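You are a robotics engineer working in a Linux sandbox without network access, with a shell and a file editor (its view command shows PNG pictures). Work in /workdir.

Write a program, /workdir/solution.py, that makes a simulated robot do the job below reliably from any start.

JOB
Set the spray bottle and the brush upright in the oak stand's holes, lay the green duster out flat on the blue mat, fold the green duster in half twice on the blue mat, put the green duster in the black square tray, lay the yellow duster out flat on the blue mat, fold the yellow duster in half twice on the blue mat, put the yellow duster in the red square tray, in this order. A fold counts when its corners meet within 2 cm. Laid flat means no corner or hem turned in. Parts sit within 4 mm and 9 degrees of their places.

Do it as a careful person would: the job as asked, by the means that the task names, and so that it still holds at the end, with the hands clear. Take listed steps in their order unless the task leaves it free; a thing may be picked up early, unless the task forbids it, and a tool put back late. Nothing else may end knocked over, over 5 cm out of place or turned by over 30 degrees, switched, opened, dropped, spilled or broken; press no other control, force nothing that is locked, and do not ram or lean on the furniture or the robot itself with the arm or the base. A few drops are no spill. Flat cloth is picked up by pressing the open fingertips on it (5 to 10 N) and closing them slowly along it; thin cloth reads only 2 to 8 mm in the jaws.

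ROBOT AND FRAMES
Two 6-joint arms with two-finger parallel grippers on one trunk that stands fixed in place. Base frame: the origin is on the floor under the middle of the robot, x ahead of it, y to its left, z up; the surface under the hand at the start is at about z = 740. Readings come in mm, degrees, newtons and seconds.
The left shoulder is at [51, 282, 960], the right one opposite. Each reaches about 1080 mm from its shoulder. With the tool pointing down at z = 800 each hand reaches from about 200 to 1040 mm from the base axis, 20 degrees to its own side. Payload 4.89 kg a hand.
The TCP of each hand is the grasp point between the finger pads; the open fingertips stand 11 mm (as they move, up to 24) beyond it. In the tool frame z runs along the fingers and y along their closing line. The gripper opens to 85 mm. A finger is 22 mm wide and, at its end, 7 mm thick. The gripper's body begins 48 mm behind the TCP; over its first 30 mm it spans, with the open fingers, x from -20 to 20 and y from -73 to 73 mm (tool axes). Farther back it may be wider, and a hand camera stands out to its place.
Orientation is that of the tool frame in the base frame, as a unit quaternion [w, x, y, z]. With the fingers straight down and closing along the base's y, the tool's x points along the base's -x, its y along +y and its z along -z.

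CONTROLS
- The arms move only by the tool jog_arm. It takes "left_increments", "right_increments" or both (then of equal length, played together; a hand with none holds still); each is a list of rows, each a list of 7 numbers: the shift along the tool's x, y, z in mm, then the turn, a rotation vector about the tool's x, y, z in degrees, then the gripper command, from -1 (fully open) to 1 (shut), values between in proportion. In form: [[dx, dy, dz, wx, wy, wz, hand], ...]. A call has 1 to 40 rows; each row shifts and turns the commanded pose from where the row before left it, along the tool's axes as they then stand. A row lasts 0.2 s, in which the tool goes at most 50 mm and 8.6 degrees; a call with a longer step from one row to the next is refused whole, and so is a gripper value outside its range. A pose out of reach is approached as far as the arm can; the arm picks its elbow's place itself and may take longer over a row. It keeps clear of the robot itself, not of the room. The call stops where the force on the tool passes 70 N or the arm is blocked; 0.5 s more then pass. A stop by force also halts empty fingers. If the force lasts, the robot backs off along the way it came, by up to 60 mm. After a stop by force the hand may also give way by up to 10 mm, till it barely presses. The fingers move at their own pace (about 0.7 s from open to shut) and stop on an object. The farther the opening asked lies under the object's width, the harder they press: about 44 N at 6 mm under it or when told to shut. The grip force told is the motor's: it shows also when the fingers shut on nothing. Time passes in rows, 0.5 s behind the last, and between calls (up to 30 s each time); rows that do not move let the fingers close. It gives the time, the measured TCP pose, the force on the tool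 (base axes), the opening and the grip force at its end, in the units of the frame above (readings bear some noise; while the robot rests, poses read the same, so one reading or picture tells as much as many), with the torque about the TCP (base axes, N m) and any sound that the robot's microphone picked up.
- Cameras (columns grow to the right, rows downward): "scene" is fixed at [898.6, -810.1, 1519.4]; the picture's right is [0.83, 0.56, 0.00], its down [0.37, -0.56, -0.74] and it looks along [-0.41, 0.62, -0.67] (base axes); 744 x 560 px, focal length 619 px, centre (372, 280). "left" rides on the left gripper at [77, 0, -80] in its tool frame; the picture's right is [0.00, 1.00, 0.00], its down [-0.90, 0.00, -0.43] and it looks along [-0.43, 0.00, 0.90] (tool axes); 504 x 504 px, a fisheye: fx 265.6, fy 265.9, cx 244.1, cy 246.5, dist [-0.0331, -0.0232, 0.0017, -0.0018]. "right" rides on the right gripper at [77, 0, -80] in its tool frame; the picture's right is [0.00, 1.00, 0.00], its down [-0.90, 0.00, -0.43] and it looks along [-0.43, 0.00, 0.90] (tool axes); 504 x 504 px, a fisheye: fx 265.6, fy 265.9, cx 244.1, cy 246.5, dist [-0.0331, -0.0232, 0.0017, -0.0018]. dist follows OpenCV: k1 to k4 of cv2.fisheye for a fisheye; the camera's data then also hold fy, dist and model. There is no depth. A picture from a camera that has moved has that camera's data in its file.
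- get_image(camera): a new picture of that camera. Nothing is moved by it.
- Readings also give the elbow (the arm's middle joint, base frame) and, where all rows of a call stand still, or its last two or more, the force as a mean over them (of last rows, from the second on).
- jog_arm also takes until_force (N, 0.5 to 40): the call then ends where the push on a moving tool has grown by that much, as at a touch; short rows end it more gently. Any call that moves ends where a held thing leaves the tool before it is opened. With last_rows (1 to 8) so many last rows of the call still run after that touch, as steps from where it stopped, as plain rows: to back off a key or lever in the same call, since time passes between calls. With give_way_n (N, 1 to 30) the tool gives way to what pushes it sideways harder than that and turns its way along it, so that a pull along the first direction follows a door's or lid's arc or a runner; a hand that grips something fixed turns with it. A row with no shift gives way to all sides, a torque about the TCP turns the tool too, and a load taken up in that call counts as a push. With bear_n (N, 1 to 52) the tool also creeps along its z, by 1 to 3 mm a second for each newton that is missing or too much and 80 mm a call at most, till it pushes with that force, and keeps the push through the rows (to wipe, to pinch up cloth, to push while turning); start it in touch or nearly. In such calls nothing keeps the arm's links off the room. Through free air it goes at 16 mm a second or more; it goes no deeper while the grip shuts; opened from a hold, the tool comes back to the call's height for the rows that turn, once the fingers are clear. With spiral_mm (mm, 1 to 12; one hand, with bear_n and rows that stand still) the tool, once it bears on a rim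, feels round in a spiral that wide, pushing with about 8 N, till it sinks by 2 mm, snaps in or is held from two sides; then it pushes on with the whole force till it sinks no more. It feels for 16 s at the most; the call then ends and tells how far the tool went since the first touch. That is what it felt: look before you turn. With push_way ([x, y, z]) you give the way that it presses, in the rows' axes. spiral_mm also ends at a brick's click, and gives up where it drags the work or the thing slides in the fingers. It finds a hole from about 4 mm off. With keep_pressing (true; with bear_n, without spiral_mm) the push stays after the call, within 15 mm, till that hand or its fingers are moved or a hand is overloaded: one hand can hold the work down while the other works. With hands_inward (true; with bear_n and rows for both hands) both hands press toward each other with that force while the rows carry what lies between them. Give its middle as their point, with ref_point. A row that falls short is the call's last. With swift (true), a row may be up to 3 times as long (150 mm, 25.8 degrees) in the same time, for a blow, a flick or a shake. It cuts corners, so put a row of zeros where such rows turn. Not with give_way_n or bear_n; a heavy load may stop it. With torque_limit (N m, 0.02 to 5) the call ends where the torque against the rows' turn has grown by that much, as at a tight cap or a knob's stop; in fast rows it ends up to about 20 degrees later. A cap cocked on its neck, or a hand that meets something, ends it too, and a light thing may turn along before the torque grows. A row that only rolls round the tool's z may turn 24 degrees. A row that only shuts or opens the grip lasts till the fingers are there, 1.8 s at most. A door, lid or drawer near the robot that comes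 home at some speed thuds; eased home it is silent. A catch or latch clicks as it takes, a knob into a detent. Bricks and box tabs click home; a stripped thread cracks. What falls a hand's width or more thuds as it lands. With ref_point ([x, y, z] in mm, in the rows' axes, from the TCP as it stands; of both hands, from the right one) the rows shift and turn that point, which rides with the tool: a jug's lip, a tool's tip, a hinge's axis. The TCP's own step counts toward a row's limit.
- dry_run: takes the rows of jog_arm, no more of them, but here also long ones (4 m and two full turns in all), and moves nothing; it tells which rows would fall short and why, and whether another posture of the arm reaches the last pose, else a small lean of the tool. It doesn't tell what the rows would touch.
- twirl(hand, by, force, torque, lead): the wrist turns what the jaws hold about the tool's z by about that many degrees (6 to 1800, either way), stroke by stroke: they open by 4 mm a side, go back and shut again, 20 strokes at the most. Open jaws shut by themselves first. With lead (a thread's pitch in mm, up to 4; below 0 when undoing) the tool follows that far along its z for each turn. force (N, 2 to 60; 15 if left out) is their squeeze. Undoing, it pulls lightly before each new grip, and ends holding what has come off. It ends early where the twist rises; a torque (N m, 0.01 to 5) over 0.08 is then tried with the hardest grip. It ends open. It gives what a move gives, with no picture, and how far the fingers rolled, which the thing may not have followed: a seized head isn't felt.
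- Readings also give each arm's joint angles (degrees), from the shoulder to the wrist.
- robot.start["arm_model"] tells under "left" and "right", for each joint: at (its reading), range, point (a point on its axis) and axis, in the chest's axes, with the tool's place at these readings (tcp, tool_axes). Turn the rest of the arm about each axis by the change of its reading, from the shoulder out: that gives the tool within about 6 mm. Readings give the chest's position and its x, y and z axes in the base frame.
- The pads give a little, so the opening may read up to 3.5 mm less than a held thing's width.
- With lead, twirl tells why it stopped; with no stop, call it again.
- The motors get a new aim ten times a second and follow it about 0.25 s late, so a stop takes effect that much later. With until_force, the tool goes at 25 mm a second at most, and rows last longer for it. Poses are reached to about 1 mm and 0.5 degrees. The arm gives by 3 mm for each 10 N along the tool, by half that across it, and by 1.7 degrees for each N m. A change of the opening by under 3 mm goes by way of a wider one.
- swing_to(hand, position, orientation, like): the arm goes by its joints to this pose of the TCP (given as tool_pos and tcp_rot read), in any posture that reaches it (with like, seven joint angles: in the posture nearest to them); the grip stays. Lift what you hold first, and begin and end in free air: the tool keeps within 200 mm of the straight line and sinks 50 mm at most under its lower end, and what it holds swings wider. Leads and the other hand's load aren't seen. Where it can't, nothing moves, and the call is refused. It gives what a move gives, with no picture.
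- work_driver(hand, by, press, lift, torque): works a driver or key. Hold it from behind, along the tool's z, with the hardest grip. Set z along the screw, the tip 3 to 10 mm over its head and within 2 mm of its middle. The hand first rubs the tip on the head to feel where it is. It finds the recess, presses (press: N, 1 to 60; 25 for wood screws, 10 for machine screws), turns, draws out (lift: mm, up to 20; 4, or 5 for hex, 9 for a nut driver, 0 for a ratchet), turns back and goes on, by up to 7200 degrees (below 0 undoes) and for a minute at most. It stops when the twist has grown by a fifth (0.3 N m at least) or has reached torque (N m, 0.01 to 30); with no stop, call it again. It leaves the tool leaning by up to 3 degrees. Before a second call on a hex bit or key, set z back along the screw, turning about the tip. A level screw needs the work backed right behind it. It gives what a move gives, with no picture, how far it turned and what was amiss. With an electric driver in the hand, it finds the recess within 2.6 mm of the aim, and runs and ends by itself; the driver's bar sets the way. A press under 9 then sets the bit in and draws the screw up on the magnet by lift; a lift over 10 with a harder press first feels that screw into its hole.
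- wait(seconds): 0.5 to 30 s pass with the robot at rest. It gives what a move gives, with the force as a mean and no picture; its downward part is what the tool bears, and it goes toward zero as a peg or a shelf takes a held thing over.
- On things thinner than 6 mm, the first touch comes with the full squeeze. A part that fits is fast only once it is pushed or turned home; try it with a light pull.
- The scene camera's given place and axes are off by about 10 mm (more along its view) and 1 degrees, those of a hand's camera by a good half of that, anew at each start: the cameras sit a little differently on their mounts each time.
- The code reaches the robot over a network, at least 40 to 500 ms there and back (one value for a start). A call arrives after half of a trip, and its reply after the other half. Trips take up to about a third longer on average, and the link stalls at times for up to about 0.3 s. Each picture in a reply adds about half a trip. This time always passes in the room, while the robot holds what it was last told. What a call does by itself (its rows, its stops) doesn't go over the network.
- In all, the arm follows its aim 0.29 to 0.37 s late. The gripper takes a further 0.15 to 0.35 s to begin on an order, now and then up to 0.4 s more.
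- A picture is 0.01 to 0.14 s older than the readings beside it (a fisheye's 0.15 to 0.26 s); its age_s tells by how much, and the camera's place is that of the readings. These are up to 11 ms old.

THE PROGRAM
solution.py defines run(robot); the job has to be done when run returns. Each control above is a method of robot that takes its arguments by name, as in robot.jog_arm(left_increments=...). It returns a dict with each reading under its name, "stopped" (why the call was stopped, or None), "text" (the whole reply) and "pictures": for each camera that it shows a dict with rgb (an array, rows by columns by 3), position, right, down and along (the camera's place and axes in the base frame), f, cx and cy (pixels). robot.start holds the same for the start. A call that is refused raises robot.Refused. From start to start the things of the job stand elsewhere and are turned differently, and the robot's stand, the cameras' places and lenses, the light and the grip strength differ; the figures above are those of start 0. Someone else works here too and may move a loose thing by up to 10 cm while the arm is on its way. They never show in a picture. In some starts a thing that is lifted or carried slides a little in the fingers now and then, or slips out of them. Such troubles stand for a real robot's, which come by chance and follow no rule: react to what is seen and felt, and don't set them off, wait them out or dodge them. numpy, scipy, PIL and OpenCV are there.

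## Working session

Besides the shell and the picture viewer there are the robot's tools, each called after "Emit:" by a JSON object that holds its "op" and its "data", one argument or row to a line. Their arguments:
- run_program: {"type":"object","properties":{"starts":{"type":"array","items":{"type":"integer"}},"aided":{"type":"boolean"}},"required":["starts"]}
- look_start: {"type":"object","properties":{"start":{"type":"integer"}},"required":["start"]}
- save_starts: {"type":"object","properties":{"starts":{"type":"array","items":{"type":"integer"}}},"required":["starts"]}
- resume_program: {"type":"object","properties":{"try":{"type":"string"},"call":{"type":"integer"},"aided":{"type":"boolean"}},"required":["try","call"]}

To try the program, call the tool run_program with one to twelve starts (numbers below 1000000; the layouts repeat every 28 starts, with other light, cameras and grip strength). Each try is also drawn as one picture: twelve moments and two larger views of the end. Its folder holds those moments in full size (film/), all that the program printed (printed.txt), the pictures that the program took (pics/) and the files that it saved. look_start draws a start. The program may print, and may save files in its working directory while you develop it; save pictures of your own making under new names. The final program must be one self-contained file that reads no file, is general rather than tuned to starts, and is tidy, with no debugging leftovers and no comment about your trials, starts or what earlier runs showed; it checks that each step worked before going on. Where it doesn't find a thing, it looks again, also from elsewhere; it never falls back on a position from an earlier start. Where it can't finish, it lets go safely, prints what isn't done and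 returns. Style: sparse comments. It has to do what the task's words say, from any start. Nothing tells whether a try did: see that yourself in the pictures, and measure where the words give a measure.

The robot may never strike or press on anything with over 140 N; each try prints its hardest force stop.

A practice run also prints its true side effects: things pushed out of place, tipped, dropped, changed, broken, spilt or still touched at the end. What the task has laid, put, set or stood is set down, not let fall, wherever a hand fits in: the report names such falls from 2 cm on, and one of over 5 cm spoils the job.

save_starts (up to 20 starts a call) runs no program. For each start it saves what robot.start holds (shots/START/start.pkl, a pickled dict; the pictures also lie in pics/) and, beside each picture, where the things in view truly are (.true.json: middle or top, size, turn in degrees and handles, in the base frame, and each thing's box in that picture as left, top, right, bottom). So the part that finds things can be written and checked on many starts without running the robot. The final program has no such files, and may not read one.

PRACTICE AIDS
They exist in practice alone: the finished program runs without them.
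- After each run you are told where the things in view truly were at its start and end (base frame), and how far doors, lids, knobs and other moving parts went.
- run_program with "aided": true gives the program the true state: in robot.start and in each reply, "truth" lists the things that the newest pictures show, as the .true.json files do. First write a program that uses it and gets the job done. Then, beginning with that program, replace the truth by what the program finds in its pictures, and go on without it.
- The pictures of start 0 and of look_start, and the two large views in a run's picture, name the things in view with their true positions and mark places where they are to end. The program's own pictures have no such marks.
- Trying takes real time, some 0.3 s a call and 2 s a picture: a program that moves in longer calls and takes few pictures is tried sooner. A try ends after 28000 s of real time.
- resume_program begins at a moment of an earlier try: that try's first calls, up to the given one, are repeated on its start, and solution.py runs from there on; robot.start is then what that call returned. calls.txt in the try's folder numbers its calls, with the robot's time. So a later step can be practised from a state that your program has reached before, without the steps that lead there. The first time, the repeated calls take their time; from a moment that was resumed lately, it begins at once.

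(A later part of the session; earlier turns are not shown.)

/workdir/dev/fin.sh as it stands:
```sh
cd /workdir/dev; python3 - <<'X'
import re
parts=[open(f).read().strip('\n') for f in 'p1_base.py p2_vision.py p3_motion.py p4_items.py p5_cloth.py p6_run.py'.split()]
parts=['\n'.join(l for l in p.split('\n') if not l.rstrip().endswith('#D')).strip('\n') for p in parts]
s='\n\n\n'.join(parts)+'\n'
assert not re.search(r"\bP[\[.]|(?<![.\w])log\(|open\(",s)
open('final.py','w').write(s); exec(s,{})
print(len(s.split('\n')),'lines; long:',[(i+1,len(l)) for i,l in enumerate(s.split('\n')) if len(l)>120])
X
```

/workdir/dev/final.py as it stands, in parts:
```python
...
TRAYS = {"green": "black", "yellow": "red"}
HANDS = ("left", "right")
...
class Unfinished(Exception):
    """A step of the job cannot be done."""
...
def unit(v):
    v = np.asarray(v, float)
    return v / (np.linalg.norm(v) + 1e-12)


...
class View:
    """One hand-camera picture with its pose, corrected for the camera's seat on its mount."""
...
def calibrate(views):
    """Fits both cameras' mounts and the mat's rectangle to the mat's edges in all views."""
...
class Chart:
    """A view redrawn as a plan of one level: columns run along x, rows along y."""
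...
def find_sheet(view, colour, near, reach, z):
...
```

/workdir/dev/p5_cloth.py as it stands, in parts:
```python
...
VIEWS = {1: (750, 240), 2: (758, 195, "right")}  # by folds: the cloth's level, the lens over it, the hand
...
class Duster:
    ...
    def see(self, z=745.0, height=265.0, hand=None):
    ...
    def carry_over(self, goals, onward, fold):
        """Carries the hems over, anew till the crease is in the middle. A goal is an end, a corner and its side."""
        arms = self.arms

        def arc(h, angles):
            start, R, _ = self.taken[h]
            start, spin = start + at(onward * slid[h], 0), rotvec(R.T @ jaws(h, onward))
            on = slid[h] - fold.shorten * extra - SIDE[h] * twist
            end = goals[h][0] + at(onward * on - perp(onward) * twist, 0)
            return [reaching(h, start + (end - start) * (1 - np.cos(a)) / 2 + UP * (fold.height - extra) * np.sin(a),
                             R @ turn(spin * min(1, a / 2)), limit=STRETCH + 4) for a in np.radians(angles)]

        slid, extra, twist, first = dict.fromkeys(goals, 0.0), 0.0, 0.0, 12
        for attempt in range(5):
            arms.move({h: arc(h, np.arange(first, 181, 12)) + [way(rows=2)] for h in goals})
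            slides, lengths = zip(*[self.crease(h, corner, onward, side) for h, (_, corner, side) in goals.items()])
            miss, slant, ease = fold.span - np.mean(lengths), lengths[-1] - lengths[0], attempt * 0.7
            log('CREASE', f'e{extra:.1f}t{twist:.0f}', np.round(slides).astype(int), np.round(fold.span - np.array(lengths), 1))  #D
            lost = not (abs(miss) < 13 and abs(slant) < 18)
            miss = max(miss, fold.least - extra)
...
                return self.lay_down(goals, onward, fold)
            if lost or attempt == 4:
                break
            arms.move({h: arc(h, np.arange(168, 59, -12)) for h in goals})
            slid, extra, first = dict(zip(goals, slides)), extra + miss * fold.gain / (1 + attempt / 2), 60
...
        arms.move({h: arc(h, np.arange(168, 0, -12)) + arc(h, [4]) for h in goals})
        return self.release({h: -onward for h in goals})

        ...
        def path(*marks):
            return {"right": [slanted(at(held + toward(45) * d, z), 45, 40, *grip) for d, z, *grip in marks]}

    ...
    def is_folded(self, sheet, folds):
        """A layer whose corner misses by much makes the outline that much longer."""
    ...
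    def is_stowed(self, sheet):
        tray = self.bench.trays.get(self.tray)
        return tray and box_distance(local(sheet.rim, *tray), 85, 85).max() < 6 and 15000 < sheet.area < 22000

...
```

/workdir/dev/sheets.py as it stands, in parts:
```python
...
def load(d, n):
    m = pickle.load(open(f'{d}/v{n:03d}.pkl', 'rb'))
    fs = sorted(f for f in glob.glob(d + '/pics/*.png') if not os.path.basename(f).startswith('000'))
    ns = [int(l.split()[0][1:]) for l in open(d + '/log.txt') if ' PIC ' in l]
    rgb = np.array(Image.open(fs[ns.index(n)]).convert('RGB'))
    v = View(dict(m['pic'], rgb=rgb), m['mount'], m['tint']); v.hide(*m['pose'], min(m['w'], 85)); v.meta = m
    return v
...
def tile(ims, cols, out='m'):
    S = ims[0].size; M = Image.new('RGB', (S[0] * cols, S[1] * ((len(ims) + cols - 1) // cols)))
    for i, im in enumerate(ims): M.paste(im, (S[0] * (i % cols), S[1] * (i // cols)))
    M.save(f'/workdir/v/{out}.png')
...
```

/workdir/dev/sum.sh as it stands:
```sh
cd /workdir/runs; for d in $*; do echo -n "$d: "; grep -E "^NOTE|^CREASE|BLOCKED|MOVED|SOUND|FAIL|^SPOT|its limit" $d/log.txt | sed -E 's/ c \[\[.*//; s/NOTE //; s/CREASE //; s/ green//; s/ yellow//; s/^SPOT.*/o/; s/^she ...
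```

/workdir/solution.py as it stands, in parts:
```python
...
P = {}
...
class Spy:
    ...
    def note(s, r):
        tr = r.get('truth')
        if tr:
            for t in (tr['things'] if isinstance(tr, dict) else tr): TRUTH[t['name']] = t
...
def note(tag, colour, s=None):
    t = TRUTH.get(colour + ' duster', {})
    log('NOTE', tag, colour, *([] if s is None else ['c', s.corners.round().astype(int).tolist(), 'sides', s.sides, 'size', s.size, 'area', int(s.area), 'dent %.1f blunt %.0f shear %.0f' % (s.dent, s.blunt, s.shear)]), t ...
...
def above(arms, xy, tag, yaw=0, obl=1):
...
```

Emit:
{"op": "run_program", "data": {
  "starts": [120,113,116,100,104,106,111,123]
}}

```text
start 120: the program ran to its end; ended at 514 s after 239 calls; force stops 0; side effects: none; picture: runs/056_start120/film.png
truly, at the start (base frame, mm): oak stand middle [759.0, -470.0, 756.0], turned -37.0 degrees; spray bottle middle [498.0, -432.0, 790.0], turned -48.0 degrees; dusting brush middle [575.0, -466.0, 780.0], turned -79.0 degrees; green duster middle [562.0, 382.0, 751.0]; blue mat top [685.0, 45.0, 742.0], turned -90.0 degrees; duster tray black top [561.0, -276.0, 744.0], turned -94.0 degrees; yellow duster middle [854.0, 414.0, 753.0]; duster tray red top [778.0, -283.0, 744.0], turned -74.0 degrees; square tray middle [561.0, -276.0, 750.0], turned -94.0 degrees; square tray middle [778.0, -283.0, 750.0], turned -74.0 degrees
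truly, at the end (base frame, mm): oak stand middle [759.0, -470.0, 756.0], turned -37.0 degrees; spray bottle middle [498.0, -432.0, 790.0], turned -48.0 degrees; dusting brush middle [575.0, -466.0, 780.0], turned -79.0 degrees; green duster middle [558.0, -271.0, 756.0]; blue mat top [685.0, 45.0, 742.0], turned -90.0 degrees; duster tray black top [561.0, -276.0, 744.0], turned -94.0 degrees; yellow duster middle [782.0, -287.0, 758.0]; duster tray red top [778.0, -283.0, 744.0], turned -74.0 degrees; square tray middle [561.0, -276.0, 750.0], turned -94.0 degrees

start 113: the program ran to its end; ended at 620 s after 296 calls; force stops 0; side effects: none; picture: runs/056_start113/film.png
truly, at the start (base frame, mm): oak stand middle [843.0, -395.0, 756.0], turned -157.0 degrees; spray bottle middle [712.0, -357.0, 790.0], turned 68.0 degrees; dusting brush middle [867.0, -310.0, 780.0], turned -89.0 degrees; green duster middle [713.0, 480.0, 751.0]; blue mat top [835.0, 95.0, 742.0], turned -90.0 degrees; duster tray black top [724.0, -200.0, 744.0], turned -100.0 degrees; yellow duster middle [1002.0, 448.0, 753.0]; duster tray red top [944.0, -188.0, 744.0], turned -87.0 degrees; square tray middle [724.0, -200.0, 750.0], turned -100.0 degrees; square tray middle [944.0, -188.0, 750.0], turned -87.0 degrees
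truly, at the end (base frame, mm): oak stand middle [843.0, -395.0, 756.0], turned -157.0 degrees; spray bottle middle [712.0, -357.0, 790.0], turned 68.0 degrees; dusting brush middle [867.0, -310.0, 780.0], turned -89.0 degrees; green duster middle [722.0, -195.0, 757.0]; blue mat top [835.0, 95.0, 742.0], turned -90.0 degrees; duster tray black top [724.0, -200.0, 744.0], turned -100.0 degrees; yellow duster middle [941.0, -182.0, 757.0]; duster tray red top [943.0, -188.0, 744.0], turned -87.0 degrees

start 116: the program ran to its end; ended at 542 s after 270 calls; force stops 0; side effects: none; picture: runs/056_start116/film.png
truly, at the start (base frame, mm): oak stand middle [584.0, -511.0, 756.0], turned 58.0 degrees; spray bottle middle [810.0, -506.0, 790.0], turned -33.0 degrees; dusting brush middle [495.0, -424.0, 780.0], turned -86.0 degrees; green duster middle [571.0, 325.0, 751.0]; blue mat top [685.0, -5.0, 742.0], turned -90.0 degrees; duster tray black top [591.0, -280.0, 744.0], turned -91.0 degrees; yellow duster middle [864.0, 349.0, 753.0]; duster tray red top [817.0, -304.0, 744.0], turned -105.0 degrees; square tray middle [591.0, -280.0, 750.0], turned -91.0 degrees; square tray middle [817.0, -304.0, 750.0], turned -105.0 degrees
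truly, at the end (base frame, mm): oak stand middle [584.0, -511.0, 756.0], turned 58.0 degrees; spray bottle middle [810.0, -506.0, 790.0], turned -33.0 degrees; dusting brush middle [495.0, -424.0, 780.0], turned -86.0 degrees; green duster middle [591.0, -275.0, 757.0]; blue mat top [685.0, -5.0, 742.0], turned -90.0 degrees; duster tray black top [591.0, -280.0, 744.0], turned -91.0 degrees; yellow duster middle [819.0, -297.0, 759.0]; duster tray red top [817.0, -304.0, 744.0], turned -105.0 degrees; square tray middle [591.0, -280.0, 750.0], turned -91.0 degrees

start 100: the program ran to its end; ended at 450 s after 229 calls; force stops 0; side effects: none; picture: runs/056_start100/film.png
truly, at the start (base frame, mm): oak stand middle [777.0, -433.0, 756.0], turned -39.0 degrees; spray bottle middle [510.0, -463.0, 790.0], turned 140.0 degrees; dusting brush middle [622.0, -493.0, 780.0], turned 128.0 degrees; green duster middle [568.0, 398.0, 751.0]; blue mat top [685.0, 45.0, 742.0], turned -90.0 degrees; duster tray black top [575.0, -248.0, 744.0], turned -81.0 degrees; yellow duster middle [864.0, 416.0, 753.0]; duster tray red top [803.0, -265.0, 744.0], turned -83.0 degrees; square tray middle [803.0, -265.0, 750.0], turned -83.0 degrees; square tray middle [575.0, -248.0, 750.0], turned -81.0 degrees
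truly, at the end (base frame, mm): oak stand middle [777.0, -433.0, 756.0], turned -39.0 degrees; spray bottle middle [510.0, -463.0, 790.0], turned 140.0 degrees; dusting brush middle [622.0, -493.0, 780.0], turned 128.0 degrees; green duster middle [572.0, -238.0, 756.0]; blue mat top [685.0, 45.0, 742.0], turned -90.0 degrees; duster tray black top [575.0, -248.0, 744.0], turned -81.0 degrees; yellow duster middle [806.0, -260.0, 757.0]; square tray middle [575.0, -248.0, 750.0], turned -81.0 degrees

start 104: the program ran to its end; ended at 449 s after 212 calls; force stops 0; side effects: none; picture: runs/056_start104/film.png
truly, at the start (base frame, mm): oak stand middle [899.0, -409.0, 756.0], turned 41.0 degrees; spray bottle middle [679.0, -426.0, 790.0], turned 136.0 degrees; dusting brush middle [596.0, -507.0, 780.0], turned -60.0 degrees; green duster middle [577.0, 387.0, 751.0]; blue mat top [685.0, 45.0, 742.0], turned -90.0 degrees; duster tray black top [558.0, -240.0, 744.0], turned -91.0 degrees; yellow duster middle [864.0, 386.0, 753.0]; duster tray red top [782.0, -231.0, 744.0], turned -93.0 degrees; square tray middle [558.0, -240.0, 750.0], turned -91.0 degrees; square tray middle [782.0, -231.0, 750.0], turned -93.0 degrees
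truly, at the end (base frame, mm): oak stand middle [899.0, -409.0, 756.0], turned 41.0 degrees; spray bottle middle [679.0, -426.0, 790.0], turned 136.0 degrees; dusting brush middle [596.0, -507.0, 780.0], turned -60.0 degrees; green duster middle [560.0, -239.0, 757.0]; blue mat top [685.0, 45.0, 742.0], turned -90.0 degrees; duster tray black top [557.0, -240.0, 744.0], turned -91.0 degrees; yellow duster middle [781.0, -230.0, 757.0]; duster tray red top [782.0, -231.0, 744.0], turned -93.0 degrees; square tray middle [557.0, -240.0, 750.0], turned -91.0 degrees

start 106: the program ran to its end; ended at 507 s after 217 calls; force stops 0; side effects: none; picture: runs/056_start106/film.png
truly, at the start (base frame, mm): oak stand middle [839.0, -450.0, 756.0], turned -40.0 degrees; spray bottle middle [627.0, -520.0, 790.0], turned 153.0 degrees; dusting brush middle [623.0, -439.0, 780.0], turned 105.0 degrees; green duster middle [674.0, 345.0, 751.0]; blue mat top [785.0, -5.0, 742.0], turned -90.0 degrees; duster tray black top [666.0, -284.0, 744.0], turned -87.0 degrees; yellow duster middle [947.0, 345.0, 753.0]; duster tray red top [878.0, -289.0, 744.0], turned -90.0 degrees; square tray middle [666.0, -284.0, 750.0], turned -87.0 degrees; square tray middle [878.0, -289.0, 750.0], turned -90.0 degrees
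truly, at the end (base frame, mm): oak stand middle [839.0, -450.0, 756.0], turned -40.0 degrees; spray bottle middle [627.0, -520.0, 790.0], turned 153.0 degrees; dusting brush middle [623.0, -439.0, 780.0], turned 105.0 degrees; green duster middle [663.0, -275.0, 757.0]; blue mat top [785.0, -5.0, 742.0], turned -90.0 degrees; duster tray black top [666.0, -284.0, 744.0], turned -87.0 degrees; yellow duster middle [878.0, -282.0, 757.0]; duster tray red top [878.0, -289.0, 744.0], turned -90.0 degrees; square tray middle [666.0, -284.0, 750.0], turned -87.0 degrees

start 111: the program ran to its end; ended at 676 s after 350 calls; force stops 0; side effects: none; picture: runs/056_start111/film.png
truly, at the start (base frame, mm): oak stand middle [846.0, -409.0, 756.0], turned -70.0 degrees; spray bottle middle [648.0, -394.0, 790.0], turned 148.0 degrees; dusting brush middle [974.0, -321.0, 780.0], turned 155.0 degrees; green duster middle [672.0, 471.0, 751.0]; blue mat top [785.0, 95.0, 742.0], turned -90.0 degrees; duster tray black top [671.0, -189.0, 744.0], turned -87.0 degrees; yellow duster middle [928.0, 435.0, 753.0]; duster tray red top [890.0, -180.0, 744.0], turned -88.0 degrees
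truly, at the end (base frame, mm): oak stand middle [846.0, -409.0, 756.0], turned -70.0 degrees; spray bottle middle [648.0, -394.0, 790.0], turned 148.0 degrees; dusting brush middle [974.0, -321.0, 780.0], turned 155.0 degrees; green duster middle [669.0, -181.0, 757.0]; blue mat top [785.0, 95.0, 742.0], turned -90.0 degrees; duster tray black top [671.0, -189.0, 744.0], turned -87.0 degrees; yellow duster middle [892.0, -176.0, 756.0]; duster tray red top [890.0, -180.0, 744.0], turned -88.0 degrees

start 123: the program ran to its end; ended at 529 s after 263 calls; force stops 0; side effects: none; picture: runs/056_start123/film.png
truly, at the start (base frame, mm): oak stand middle [729.0, -476.0, 756.0], turned 117.0 degrees; spray bottle middle [560.0, -429.0, 790.0], turned -120.0 degrees; dusting brush middle [627.0, -462.0, 780.0], turned 83.0 degrees; green duster middle [578.0, 353.0, 751.0]; blue mat top [685.0, 45.0, 742.0], turned -90.0 degrees; duster tray black top [586.0, -242.0, 744.0], turned -92.0 degrees; yellow duster middle [827.0, 439.0, 753.0]; duster tray red top [781.0, -253.0, 744.0], turned -86.0 degrees; square tray middle [586.0, -242.0, 750.0], turned -92.0 degrees; square tray middle [781.0, -253.0, 750.0], turned -86.0 degrees
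truly, at the end (base frame, mm): oak stand middle [729.0, -476.0, 756.0], turned 117.0 degrees; spray bottle middle [560.0, -429.0, 790.0], turned -120.0 degrees; dusting brush middle [627.0, -462.0, 780.0], turned 83.0 degrees; green duster middle [597.0, -237.0, 756.0]; blue mat top [685.0, 45.0, 742.0], turned -90.0 degrees; duster tray black top [586.0, -242.0, 744.0], turned -92.0 degrees; yellow duster middle [779.0, -248.0, 757.0]; duster tray red top [781.0, -253.0, 744.0], turned -86.0 degrees; square tray middle [586.0, -242.0, 750.0], turned -92.0 degrees
```

```bash
cd /workdir/dev; sh sum.sh '056*' | sed 's/pushed;stow;/|/g; s/fold[12];//g'; python3 o3.py '056*' 12
```

```text
056_start100: s;s;e0.0t0 [-7 -4] [-2.1  0. ];e0.0t0 [-4] [3.4];e1.4t0 [-3] [-2.5];|s;s;s;e0.0t0 [0 0] [2.7 4.4];e4.8t0 [1 0] [-0.6  3.3];e0.0t0 [-3] [3.5];e1.4t0 [-2] [0.3];|
056_start104: s;s;e0.0t0 [-10  -3] [1. 0.];e0.0t0 [-4] [1.1];|s;s;s;e0.0t0 [-1 -2] [5. 6.];e7.4t0 [ 0 -1] [1. 2.];e0.0t0 [-1] [3.2];e1.3t0 [-1] [2.1];|
056_start106: s;s;e0.0t0 [-6 -4] [1.9 0. ];e0.0t0 [-2] [0.8];|s;s;s;e0.0t0 [-3 -1] [12. 13.];e16.9t0 [-2  0] [ 0. -0.];e0.0t0 [-3] [3.7];e1.5t0 [-2] [0.9];|
056_start111: s;s;s;s;e0.0t0 [-9 -4] [1.  2.9];e0.0t0 [-2] [14.];e0.0t0 [0] [13.9];e0.0t0 [2] [14.];e0.0t0 [2] [13.];e0.0t0 [3] [12.];e4.8t0 [3] [6.];e6.4t0 [4] [0.];|s;s;s;e0.0t0 [-2 -3] [6.6 2. ];e5.8t0 [-2 -3] [-0.4 -4.6];e0.0t0 [-2] [-1.4];|
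056_start113: s;s;s;s;e0.0t0 [-10  -1] [8.  0.6];e5.8t2 [-8 -1] [-0.1  0.2];e0.0t0 [-3] [9.1];e3.7t0 [-3] [6.2];e5.3t0 [-2] [3.4];|s;s;s;s;s;e0.0t0 [-5  1] [ 1.  -1.8];e0.0t0 [-2] [4.4];e1.8t0 [-1] [-1.];|
056_start116: s;s;e0.0t0 [-9 -3] [ 2. -1.];e0.0t0 [-4] [7.3];e2.9t0 [-4] [0.7];|s;s;s;s;s;s;e0.0t0 [-14  -1] [ 2.  -3.1];e0.0t0 [-3] [-1.1];|
056_start120: s;s;e0.0t0 [-6 -4] [-0. -1.];e0.0t0 [-3] [8.];e3.2t0 [-2] [-3.];|s;s;s;s;e0.0t0 [-14   4] [ 2.1 -5.2];e-2.1t2 [-10   1] [ 8.2 -4.2];e-0.3t7 [-9 -3] [ 3.2 -3.2];e0.0t0 [0] [-1.];|
056_start123: s;s;e0.0t0 [-8 -2] [1.  0.1];e0.0t0 [-3] [6.6];e2.6t0 [-3] [0.6];|s;s;s;s;s;e0.0t0 [-5 -3] [ 5.  -2.1];e2.0t2 [-4 -4] [ 1.  -0.1];e0.0t0 [-2] [7.1];e2.8t0 [-1] [0.2];|
```

View /workdir/v/m.png

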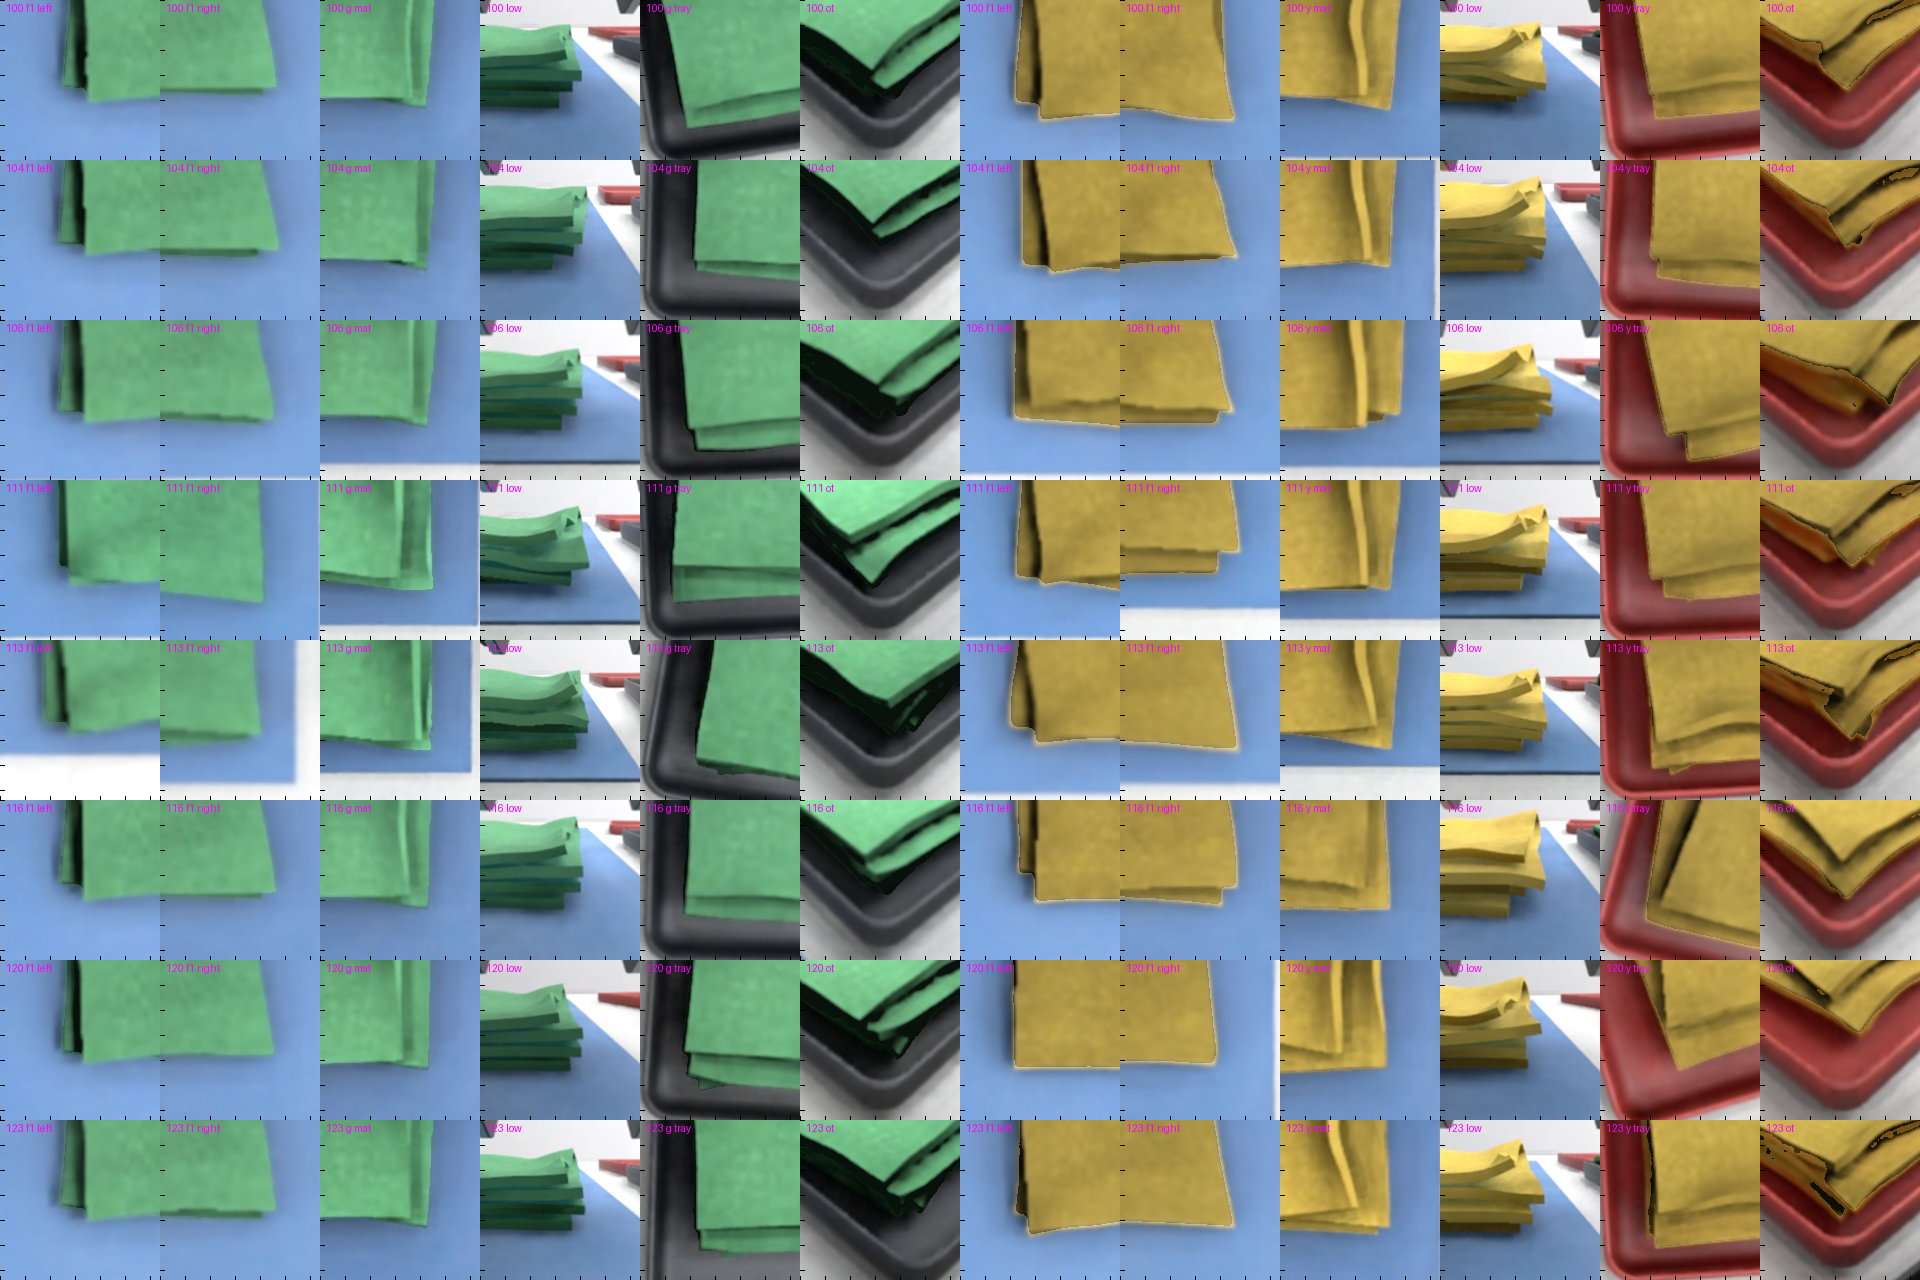

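```bash
cd /workdir/runs; for d in 056* 053*; do grep -E "^NOTE (sheet|fold1|fold2) yellow" $d/log.txt | tail -3 | sed -E 's/ c \[\[.*sides//; s/NOTE //; s/yellow//; s/ dent.*shear/ sh/; s/area [0-9]*//' | tr '\n' ' ' | sed "s/^/${d#*start} /"; echo; done
```

```text
100 sheet  [252.  250.4 255.  255.8] size [265.5 264.5]  sh -6 None fold1  [127.5 269.8 128.5 258.3] size [131.6 277.1]  sh 11 None fold2  [123.4 136.2 131.2 130.6] size [136.8 141.1]  sh -7 None 
104 sheet  [252.  248.5 253.6 258. ] size [265. 263.]  sh -4 None fold1  [122.1 268.  125.6 255.8] size [132.6 274.6]  sh 10 None fold2  [127.4 132.  131.2 130.2] size [136. 142.]  sh -14 None 
106 sheet  [252.  251.  254.6 255.5] size [263.3 263.3]  sh -3 None fold1  [120.  269.5 126.3 256. ] size [134.2 275. ]  sh 8 None fold2  [129.4 131.  135.4 125.6] size [137.1 143. ]  sh -15 None 
111 sheet  [251.9 252.4 254.6 256.8] size [265.8 264.5]  sh -3 None fold1  [118.  269.1 124.9 259.5] size [135.9 275.3]  sh 7 None fold2  [127.7 128.5 132.7 129.5] size [136.2 143.1]  sh -15 None 
113 sheet  [255.8 257.5 254.8 257.5] size [264.4 273. ]  sh -9 None fold1  [125.  269.6 127.5 260.6] size [130.7 277.1]  sh 10 None fold2  [126.1 134.3 131.8 130. ] size [136.6 140.1]  sh -9 None 
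116 sheet  [257. 258. 257. 259.] size [263.9 267.7]  sh 3 None fold1  [120.7 268.  130.1 258.6] size [133.9 279.4]  sh 12 None fold2  [127.5 135.5 122.6 130.5] size [134.6 145.9]  sh -9 None 
120 sheet  [257.6 258.5 257.5 259.5] size [263.8 269.7]  sh 2 None fold1  [126.5 272.5 129.3 258.5] size [133.7 277.1]  sh 6 None fold2  [127.2 130.  128.1 128. ] size [136.3 140. ]  sh -6 None 
123 sheet  [256.  257.5 255.6 258. ] size [264. 270.]  sh -6 None fold1  [128.1 269.5 129.2 260. ] size [130.2 274.3]  sh 7 None fold2  [131.  131.2 132.  133.2] size [138.1 136.1]  sh -7 None 
100 sheet  [257.1 257.5 255.6 259. ] size [265.6 270.6]  sh -6 None fold1  [129.5 270.5 127.5 262. ] size [130.5 275.5]  sh 7 None fold2  [121.5 138.5 128.6 133.1] size [133.1 143.7]  sh -8 None 
101 sheet  [253.5 251.5 255.5 257.5] size [264.5 264.6]  sh -4 None fold1  [122.9 270.  126.9 261.1] size [131.3 280. ]  sh 11 None fold2  [128.7 133.  132.6 124.5] size [136.1 139.2]  sh -10 None 
102 sheet  [253.  253.  253.1 257. ] size [263.1 265.1]  sh -4 None fold1  [126.  269.5 129.4 257. ] size [130.2 273.6]  sh 8 None fold2  [130.3 133.  133.2 132. ] size [135.2 141.3]  sh -9 None 
103 fold2  [124.5 259.2 123.6 251.3] size [126.4 265. ]  sh 6 None fold1  [129.5 266.7 128.1 259.3] size [131.4 274.1]  sh 7 None fold2  [121.7 139.3 128.7 133.5] size [134.4 145.2]  sh -9 None 
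104 sheet  [257.1 257.  256.1 257. ] size [264.6 270.6]  sh -7 None fold1  [130.1 269.  125.8 259. ] size [131.2 274.6]  sh 9 None fold2  [124.8 136.  128.1 133.6] size [132. 144.]  sh -11 None 
105 sheet  [256.6 257.5 257.5 259.5] size [263.  270.6]  sh 2 None fold1  [120.3 268.  130.1 260.3] size [133.1 279.4]  sh 9 None fold2  [125.1 134.1 118.3 137. ] size [133. 144.]  sh -7 None 
106 sheet  [257.  253.5 255.6 259.1] size [262.1 266.1]  sh 0 None fold1  [125.  269.5 122.6 256.5] size [130. 274.]  sh 6 None fold2  [124.3 133.5 122.9 136. ] size [130. 146.]  sh -10 None 
107 sheet  [255.7 255.6 254.3 258.1] size [264.  268.6]  sh -4 None fold1  [126.6 269.  129.4 258. ] size [130.9 275.5]  sh 10 None fold2  [131.9 131.  131.7 127. ] size [133. 140.]  sh -8 None 
108 sheet  [256.6 257.  256.2 259.5] size [264. 271.]  sh -8 None fold1  [129.5 269.  128.  261. ] size [131. 275.]  sh 7 None fold2  [126.4 135.5 134.7 132.1] size [136.5 141. ]  sh -9 None 
109 sheet  [257.6 257.5 257.1 259. ] size [265.  272.9]  sh -7 None fold1  [128.6 268.5 125.8 260. ] size [133.  275.2]  sh 10 None fold2  [127.6 136.  131.1 128.1] size [134. 143.]  sh -11 None 
```

```bash
cd /workdir/dev; python3 - <<'E'
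def sub(f, pairs):
    s=open(f).read()
    for a,b in pairs:
        assert s.count(a)==1,(f,a,s.count(a))
        s=s.replace(a,b)
    open(f,'w').write(s)
sub('p5_cloth.py',[
('''            lost = not (abs(miss) < 13 and abs(slant) < 18)
            miss = max(miss, fold.least - extra)
            if not lost and abs(miss) < fold.tolerance + ease and abs(slant - 1) < 5.5 + ease:
''','''            lost = not (-13 < miss < 16 and abs(slant) < 18)
            even = abs(slant - 1.5) < 6.5 + ease and fold.span - min(lengths) < 4.2 + ease
            miss = max(miss, fold.least - extra)
            if even and not lost and abs(miss) < fold.tolerance + ease:
'''),
('twist += 0.6 * (slant - np.clip(slant, -2, 4))','twist = min(twist + 0.6 * (slant - np.clip(slant, -2, 5)), 2.5)'),
])
E
sh fin.sh; cp final.py ../solution.py; grep -n "#" ../solution.py | grep -v "^.*# ---" | cut -c1-150; tail -62 ../solution.py; ls ../runs/056_start120/pics | head -8; cat ../runs/056_start120/pics/$(ls ../runs/056_start120/pics | sed -n 9p) | head -c 700
```

```text
1447 lines; long: []
12:# Crown, body and bore are radii; hole is the place along the stand; shade weighs the shank against the table.
25:STRETCH, CRAMPED = 798.0, 165.0  # the wrist's greatest distance from the shoulder, its least from the arm's base
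26:WALL = 600.0  # the side wall, from the mat's middle
123:COLOURS = {  # hue from, hue to, least saturation, least value
940:OVERHANG = 36.0  # of the packet over the table's edge, where it is gripped
941:VIEWS = {1: (750, 240), 2: (758, 195, "right")}  # by folds: the cloth's level, the lens over it, the hand
942:STAGGER = {"green": 6.5, "yellow": 8.5}  # the first fold's shift to the right; the second fold's bend takes it up
1086:    # laying out
1216:    # folding
1302:    # stowing
1377:    # the whole course
        quartered = 105 < sheet.sides.min() and sheet.sides.max() < 150 and 15000 < sheet.area < 19800
        return quartered and abs(sheet.yaw) < 25 and sheet.centre[1] > self.bench.mat[1] - 150

    def is_stowed(self, sheet):
        tray = self.bench.trays.get(self.tray)
        return tray and box_distance(local(sheet.rim, *tray), 85, 85).max() < 6 and 15000 < sheet.area < 22000

    def finish(self):
        """Looks after every step, and goes on from the state that the duster is really in."""
        folds, sheet = 0, None
        for _ in range(20):
            try:
                if folds == 0:
                    self.fold_first(self.lay_flat())
                elif folds == 1:
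                    self.fold_second(sheet)
                else:
                    self.stow(sheet)
            except Blocked:
                self.recover()
            if folds == 1:
                self.find_tray()
            for folds in {0: (1, 0), 1: (2, 1, 0), 2: (2, 0)}[folds]:
                if folds:
                    sheet = self.see(*VIEWS[folds])
                    if folds == 2 and self.is_stowed(sheet):
                        return
                    if self.is_folded(sheet, folds):
                        break
        raise Unfinished(f"the {self.colour} duster did not get folded and stowed")


# ----------------------------------------------------------------- the job

def withdraw(arms):
    """Sets down whatever a hand still holds, and takes both hands clear."""
    for hand in HANDS:
        try:
            if arms.aim[hand][2] + 1.5 < arms.width(hand):
                arms.go(hand, at(arms.aim[hand][0], TABLE + 26), step=5, until_force=4)
                arms.go(hand, width=min(arms.width(hand) + 20, 85), rows=4)
            arms.park(hand)
        except (Blocked, arms.robot.Refused) as trouble:
            print(f"The {hand} hand could not be taken clear: {trouble}")


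def run(robot):
    arms = Arms(robot)
    to_do = [f"set the {name} in the stand" for name in ITEMS]
    to_do += [f"lay out and fold the {colour} duster and put it in the {tray} tray" for colour, tray in TRAYS.items()]
    try:
        bench = Bench(arms)
        seating = Seating(arms, bench)
        for name in ITEMS:
            seating.seat(name)
            to_do.pop(0)
        for colour in TRAYS:
            Duster(arms, bench, colour).finish()
            to_do.pop(0)
    except Exception as trouble:
        print(f"Stopped: {trouble}. Not done: {'; '.join(to_do)}.")
    withdraw(arms)
000_left.json
000_left.png
000_right.json
000_right.png
000_scene.json
000_scene.png
003_left.json
003_left.png
{"position": [560.7, 99.1, 1080.7], "right": [0.0009, 1.0, -0.0007], "down": [0.9027, -0.0006, 0.4304], "along": [0.4304, -0.001, -0.9027], "f": 265.6, "cx": 244.1, "cy": 246.5, "fy": 265.9, "dist": [-0.0331, -0.0232, 0.0017, -0.0018], "model": "fisheye", "age_s": 0.216}
```

```bash
cd /workdir/dev; python3 - <<'E'
s=open('p5_cloth.py').read()
i=s.index("            for folds in {0: (1, 0)"); j=s.index('        raise Unfinished(f"the {self.colour} duster did not get')
s=s[:i]+'''            possible, folds = {0: [1], 1: [2, 1], 2: [2]}[folds], 0
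            for n in possible:
                sheet = self.see(*VIEWS[n])
                note('stow' if self.is_stowed(sheet) else 'pushed' if was == 2 else f'fold{n}', self.colour, sheet)  #D
                if n == 2 and P.get('oblique') and (was == 1 and self.is_folded(sheet, 2)): above(self.arms, sheet.corners[0], self.colour[0] + ' mat', sheet.yaw, 1)  #D
                if n == 2 and self.is_stowed(sheet):
                    return
                if self.is_folded(sheet, n):
                    folds = n
                    break
'''+s[j:]
open('p5_cloth.py','w').write(s)
E
sh fin.sh; cp final.py ../solution.py
cat > fv.py <<'E'
# views of a final-build run from its own pictures
from sheets import *
import json
def pic(f):
    p=json.load(open(f)); p['rgb']=np.array(Image.open(f[:-4]+'png').convert('RGB')); return p
def show(v,c,r,z,S,t,tick):
    g=Chart(v,c,r,z,2*r/S).rgb[:S,:S]; g=g+0.8*(g-cv2.GaussianBlur(g,(0,0),4)); g=g/np.percentile(g[S//4:-S//4,S//4:-S//4],97)*0.9
    im=Image.fromarray(np.uint8(g.clip(0,1)*255).transpose(1,0,2)[::-1,::-1].copy()); D=ImageDraw.Draw(im)
    for i in np.arange(0,S,tick*S/2/r): D.line((i,S-4,i,S),fill='black'); D.line((0,i,4,i),fill='black')
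    D.text((6,2),t,fill=(255,0,255)); return im
S=160; ims=[]
for d in sorted(glob.glob('/workdir/runs/'+sys.argv[1]),key=lambda d:int(d.split('start')[1])):
    fs=[f for f in sorted(glob.glob(d+'/pics/*.json')) if 'scene' not in f and '/000' not in f]; name=d.split('start')[1]
    ps=[pic(f) for f in fs[:7]]; vs={h:[View(p,np.zeros(6)) for p,f in zip(ps,fs) if h in os.path.basename(f)] for h in HANDS}
    mount,mat,half=calibrate(vs); tint={h:np.median([v.tint for v in vs[h]],0) for h in HANDS}
    col='green'; keep={}; story=[]
    for f in fs[7:]:
        m=json.load(open(f)); z=m['position'][2]; h='left' if 'left' in os.path.basename(f) else 'right'
        if abs(m['right'][1]-1)>0.01 or z<945: continue
        k=2 if abs(z-953)<4 else 1 if abs(z-990)<4 and h=='left' else 0 if h=='left' else None
        if k is None:
            if not keep and abs(z-985)<2.5: story.append('o')
            continue
        v=View(pic(f),mount[h],tint[h]); s=find_sheet(v,col,v.pos[:2]+[40,0],420,(745,750,758)[k])
        if not s or not s.whole: continue
        if k==2 and s.centre[1]<mat[1]-200: k=3
        story.append(f'{"sFGT"[k]}{s.area/1000:.0f}')
        if k<2: keep.pop((col,2),None)
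        if k!=2 or (col,2) not in keep: keep[col,k]=(v,s)
        if k==3 and col=='green': col='yellow'; story.append('|')
    print(name,' '.join(story),open(d+'/printed.txt').read())
    for col in TRAYS:
        for k,what in ((0,'flat'),(1,3),(1,0),(2,0),(3,'tray'),(3,3)):
            if (col,k) not in keep: ims.append(Image.new('RGB',(S,S))); continue
            v,s=keep[col,k]
            if k==0: ims.append(show(v,s.middle,170,745,S,name,50))
            elif what=='tray': ims.append(show(v,s.middle,110,758,S,'tray',50))
            else: ims.append(show(v,s.corners[what]+unit(s.centre-s.corners[what])*12,32,(0,750,758,760)[k],S,f'f{k}',10))
tile(ims,12)
E
```

```text
1448 lines; long: []
```

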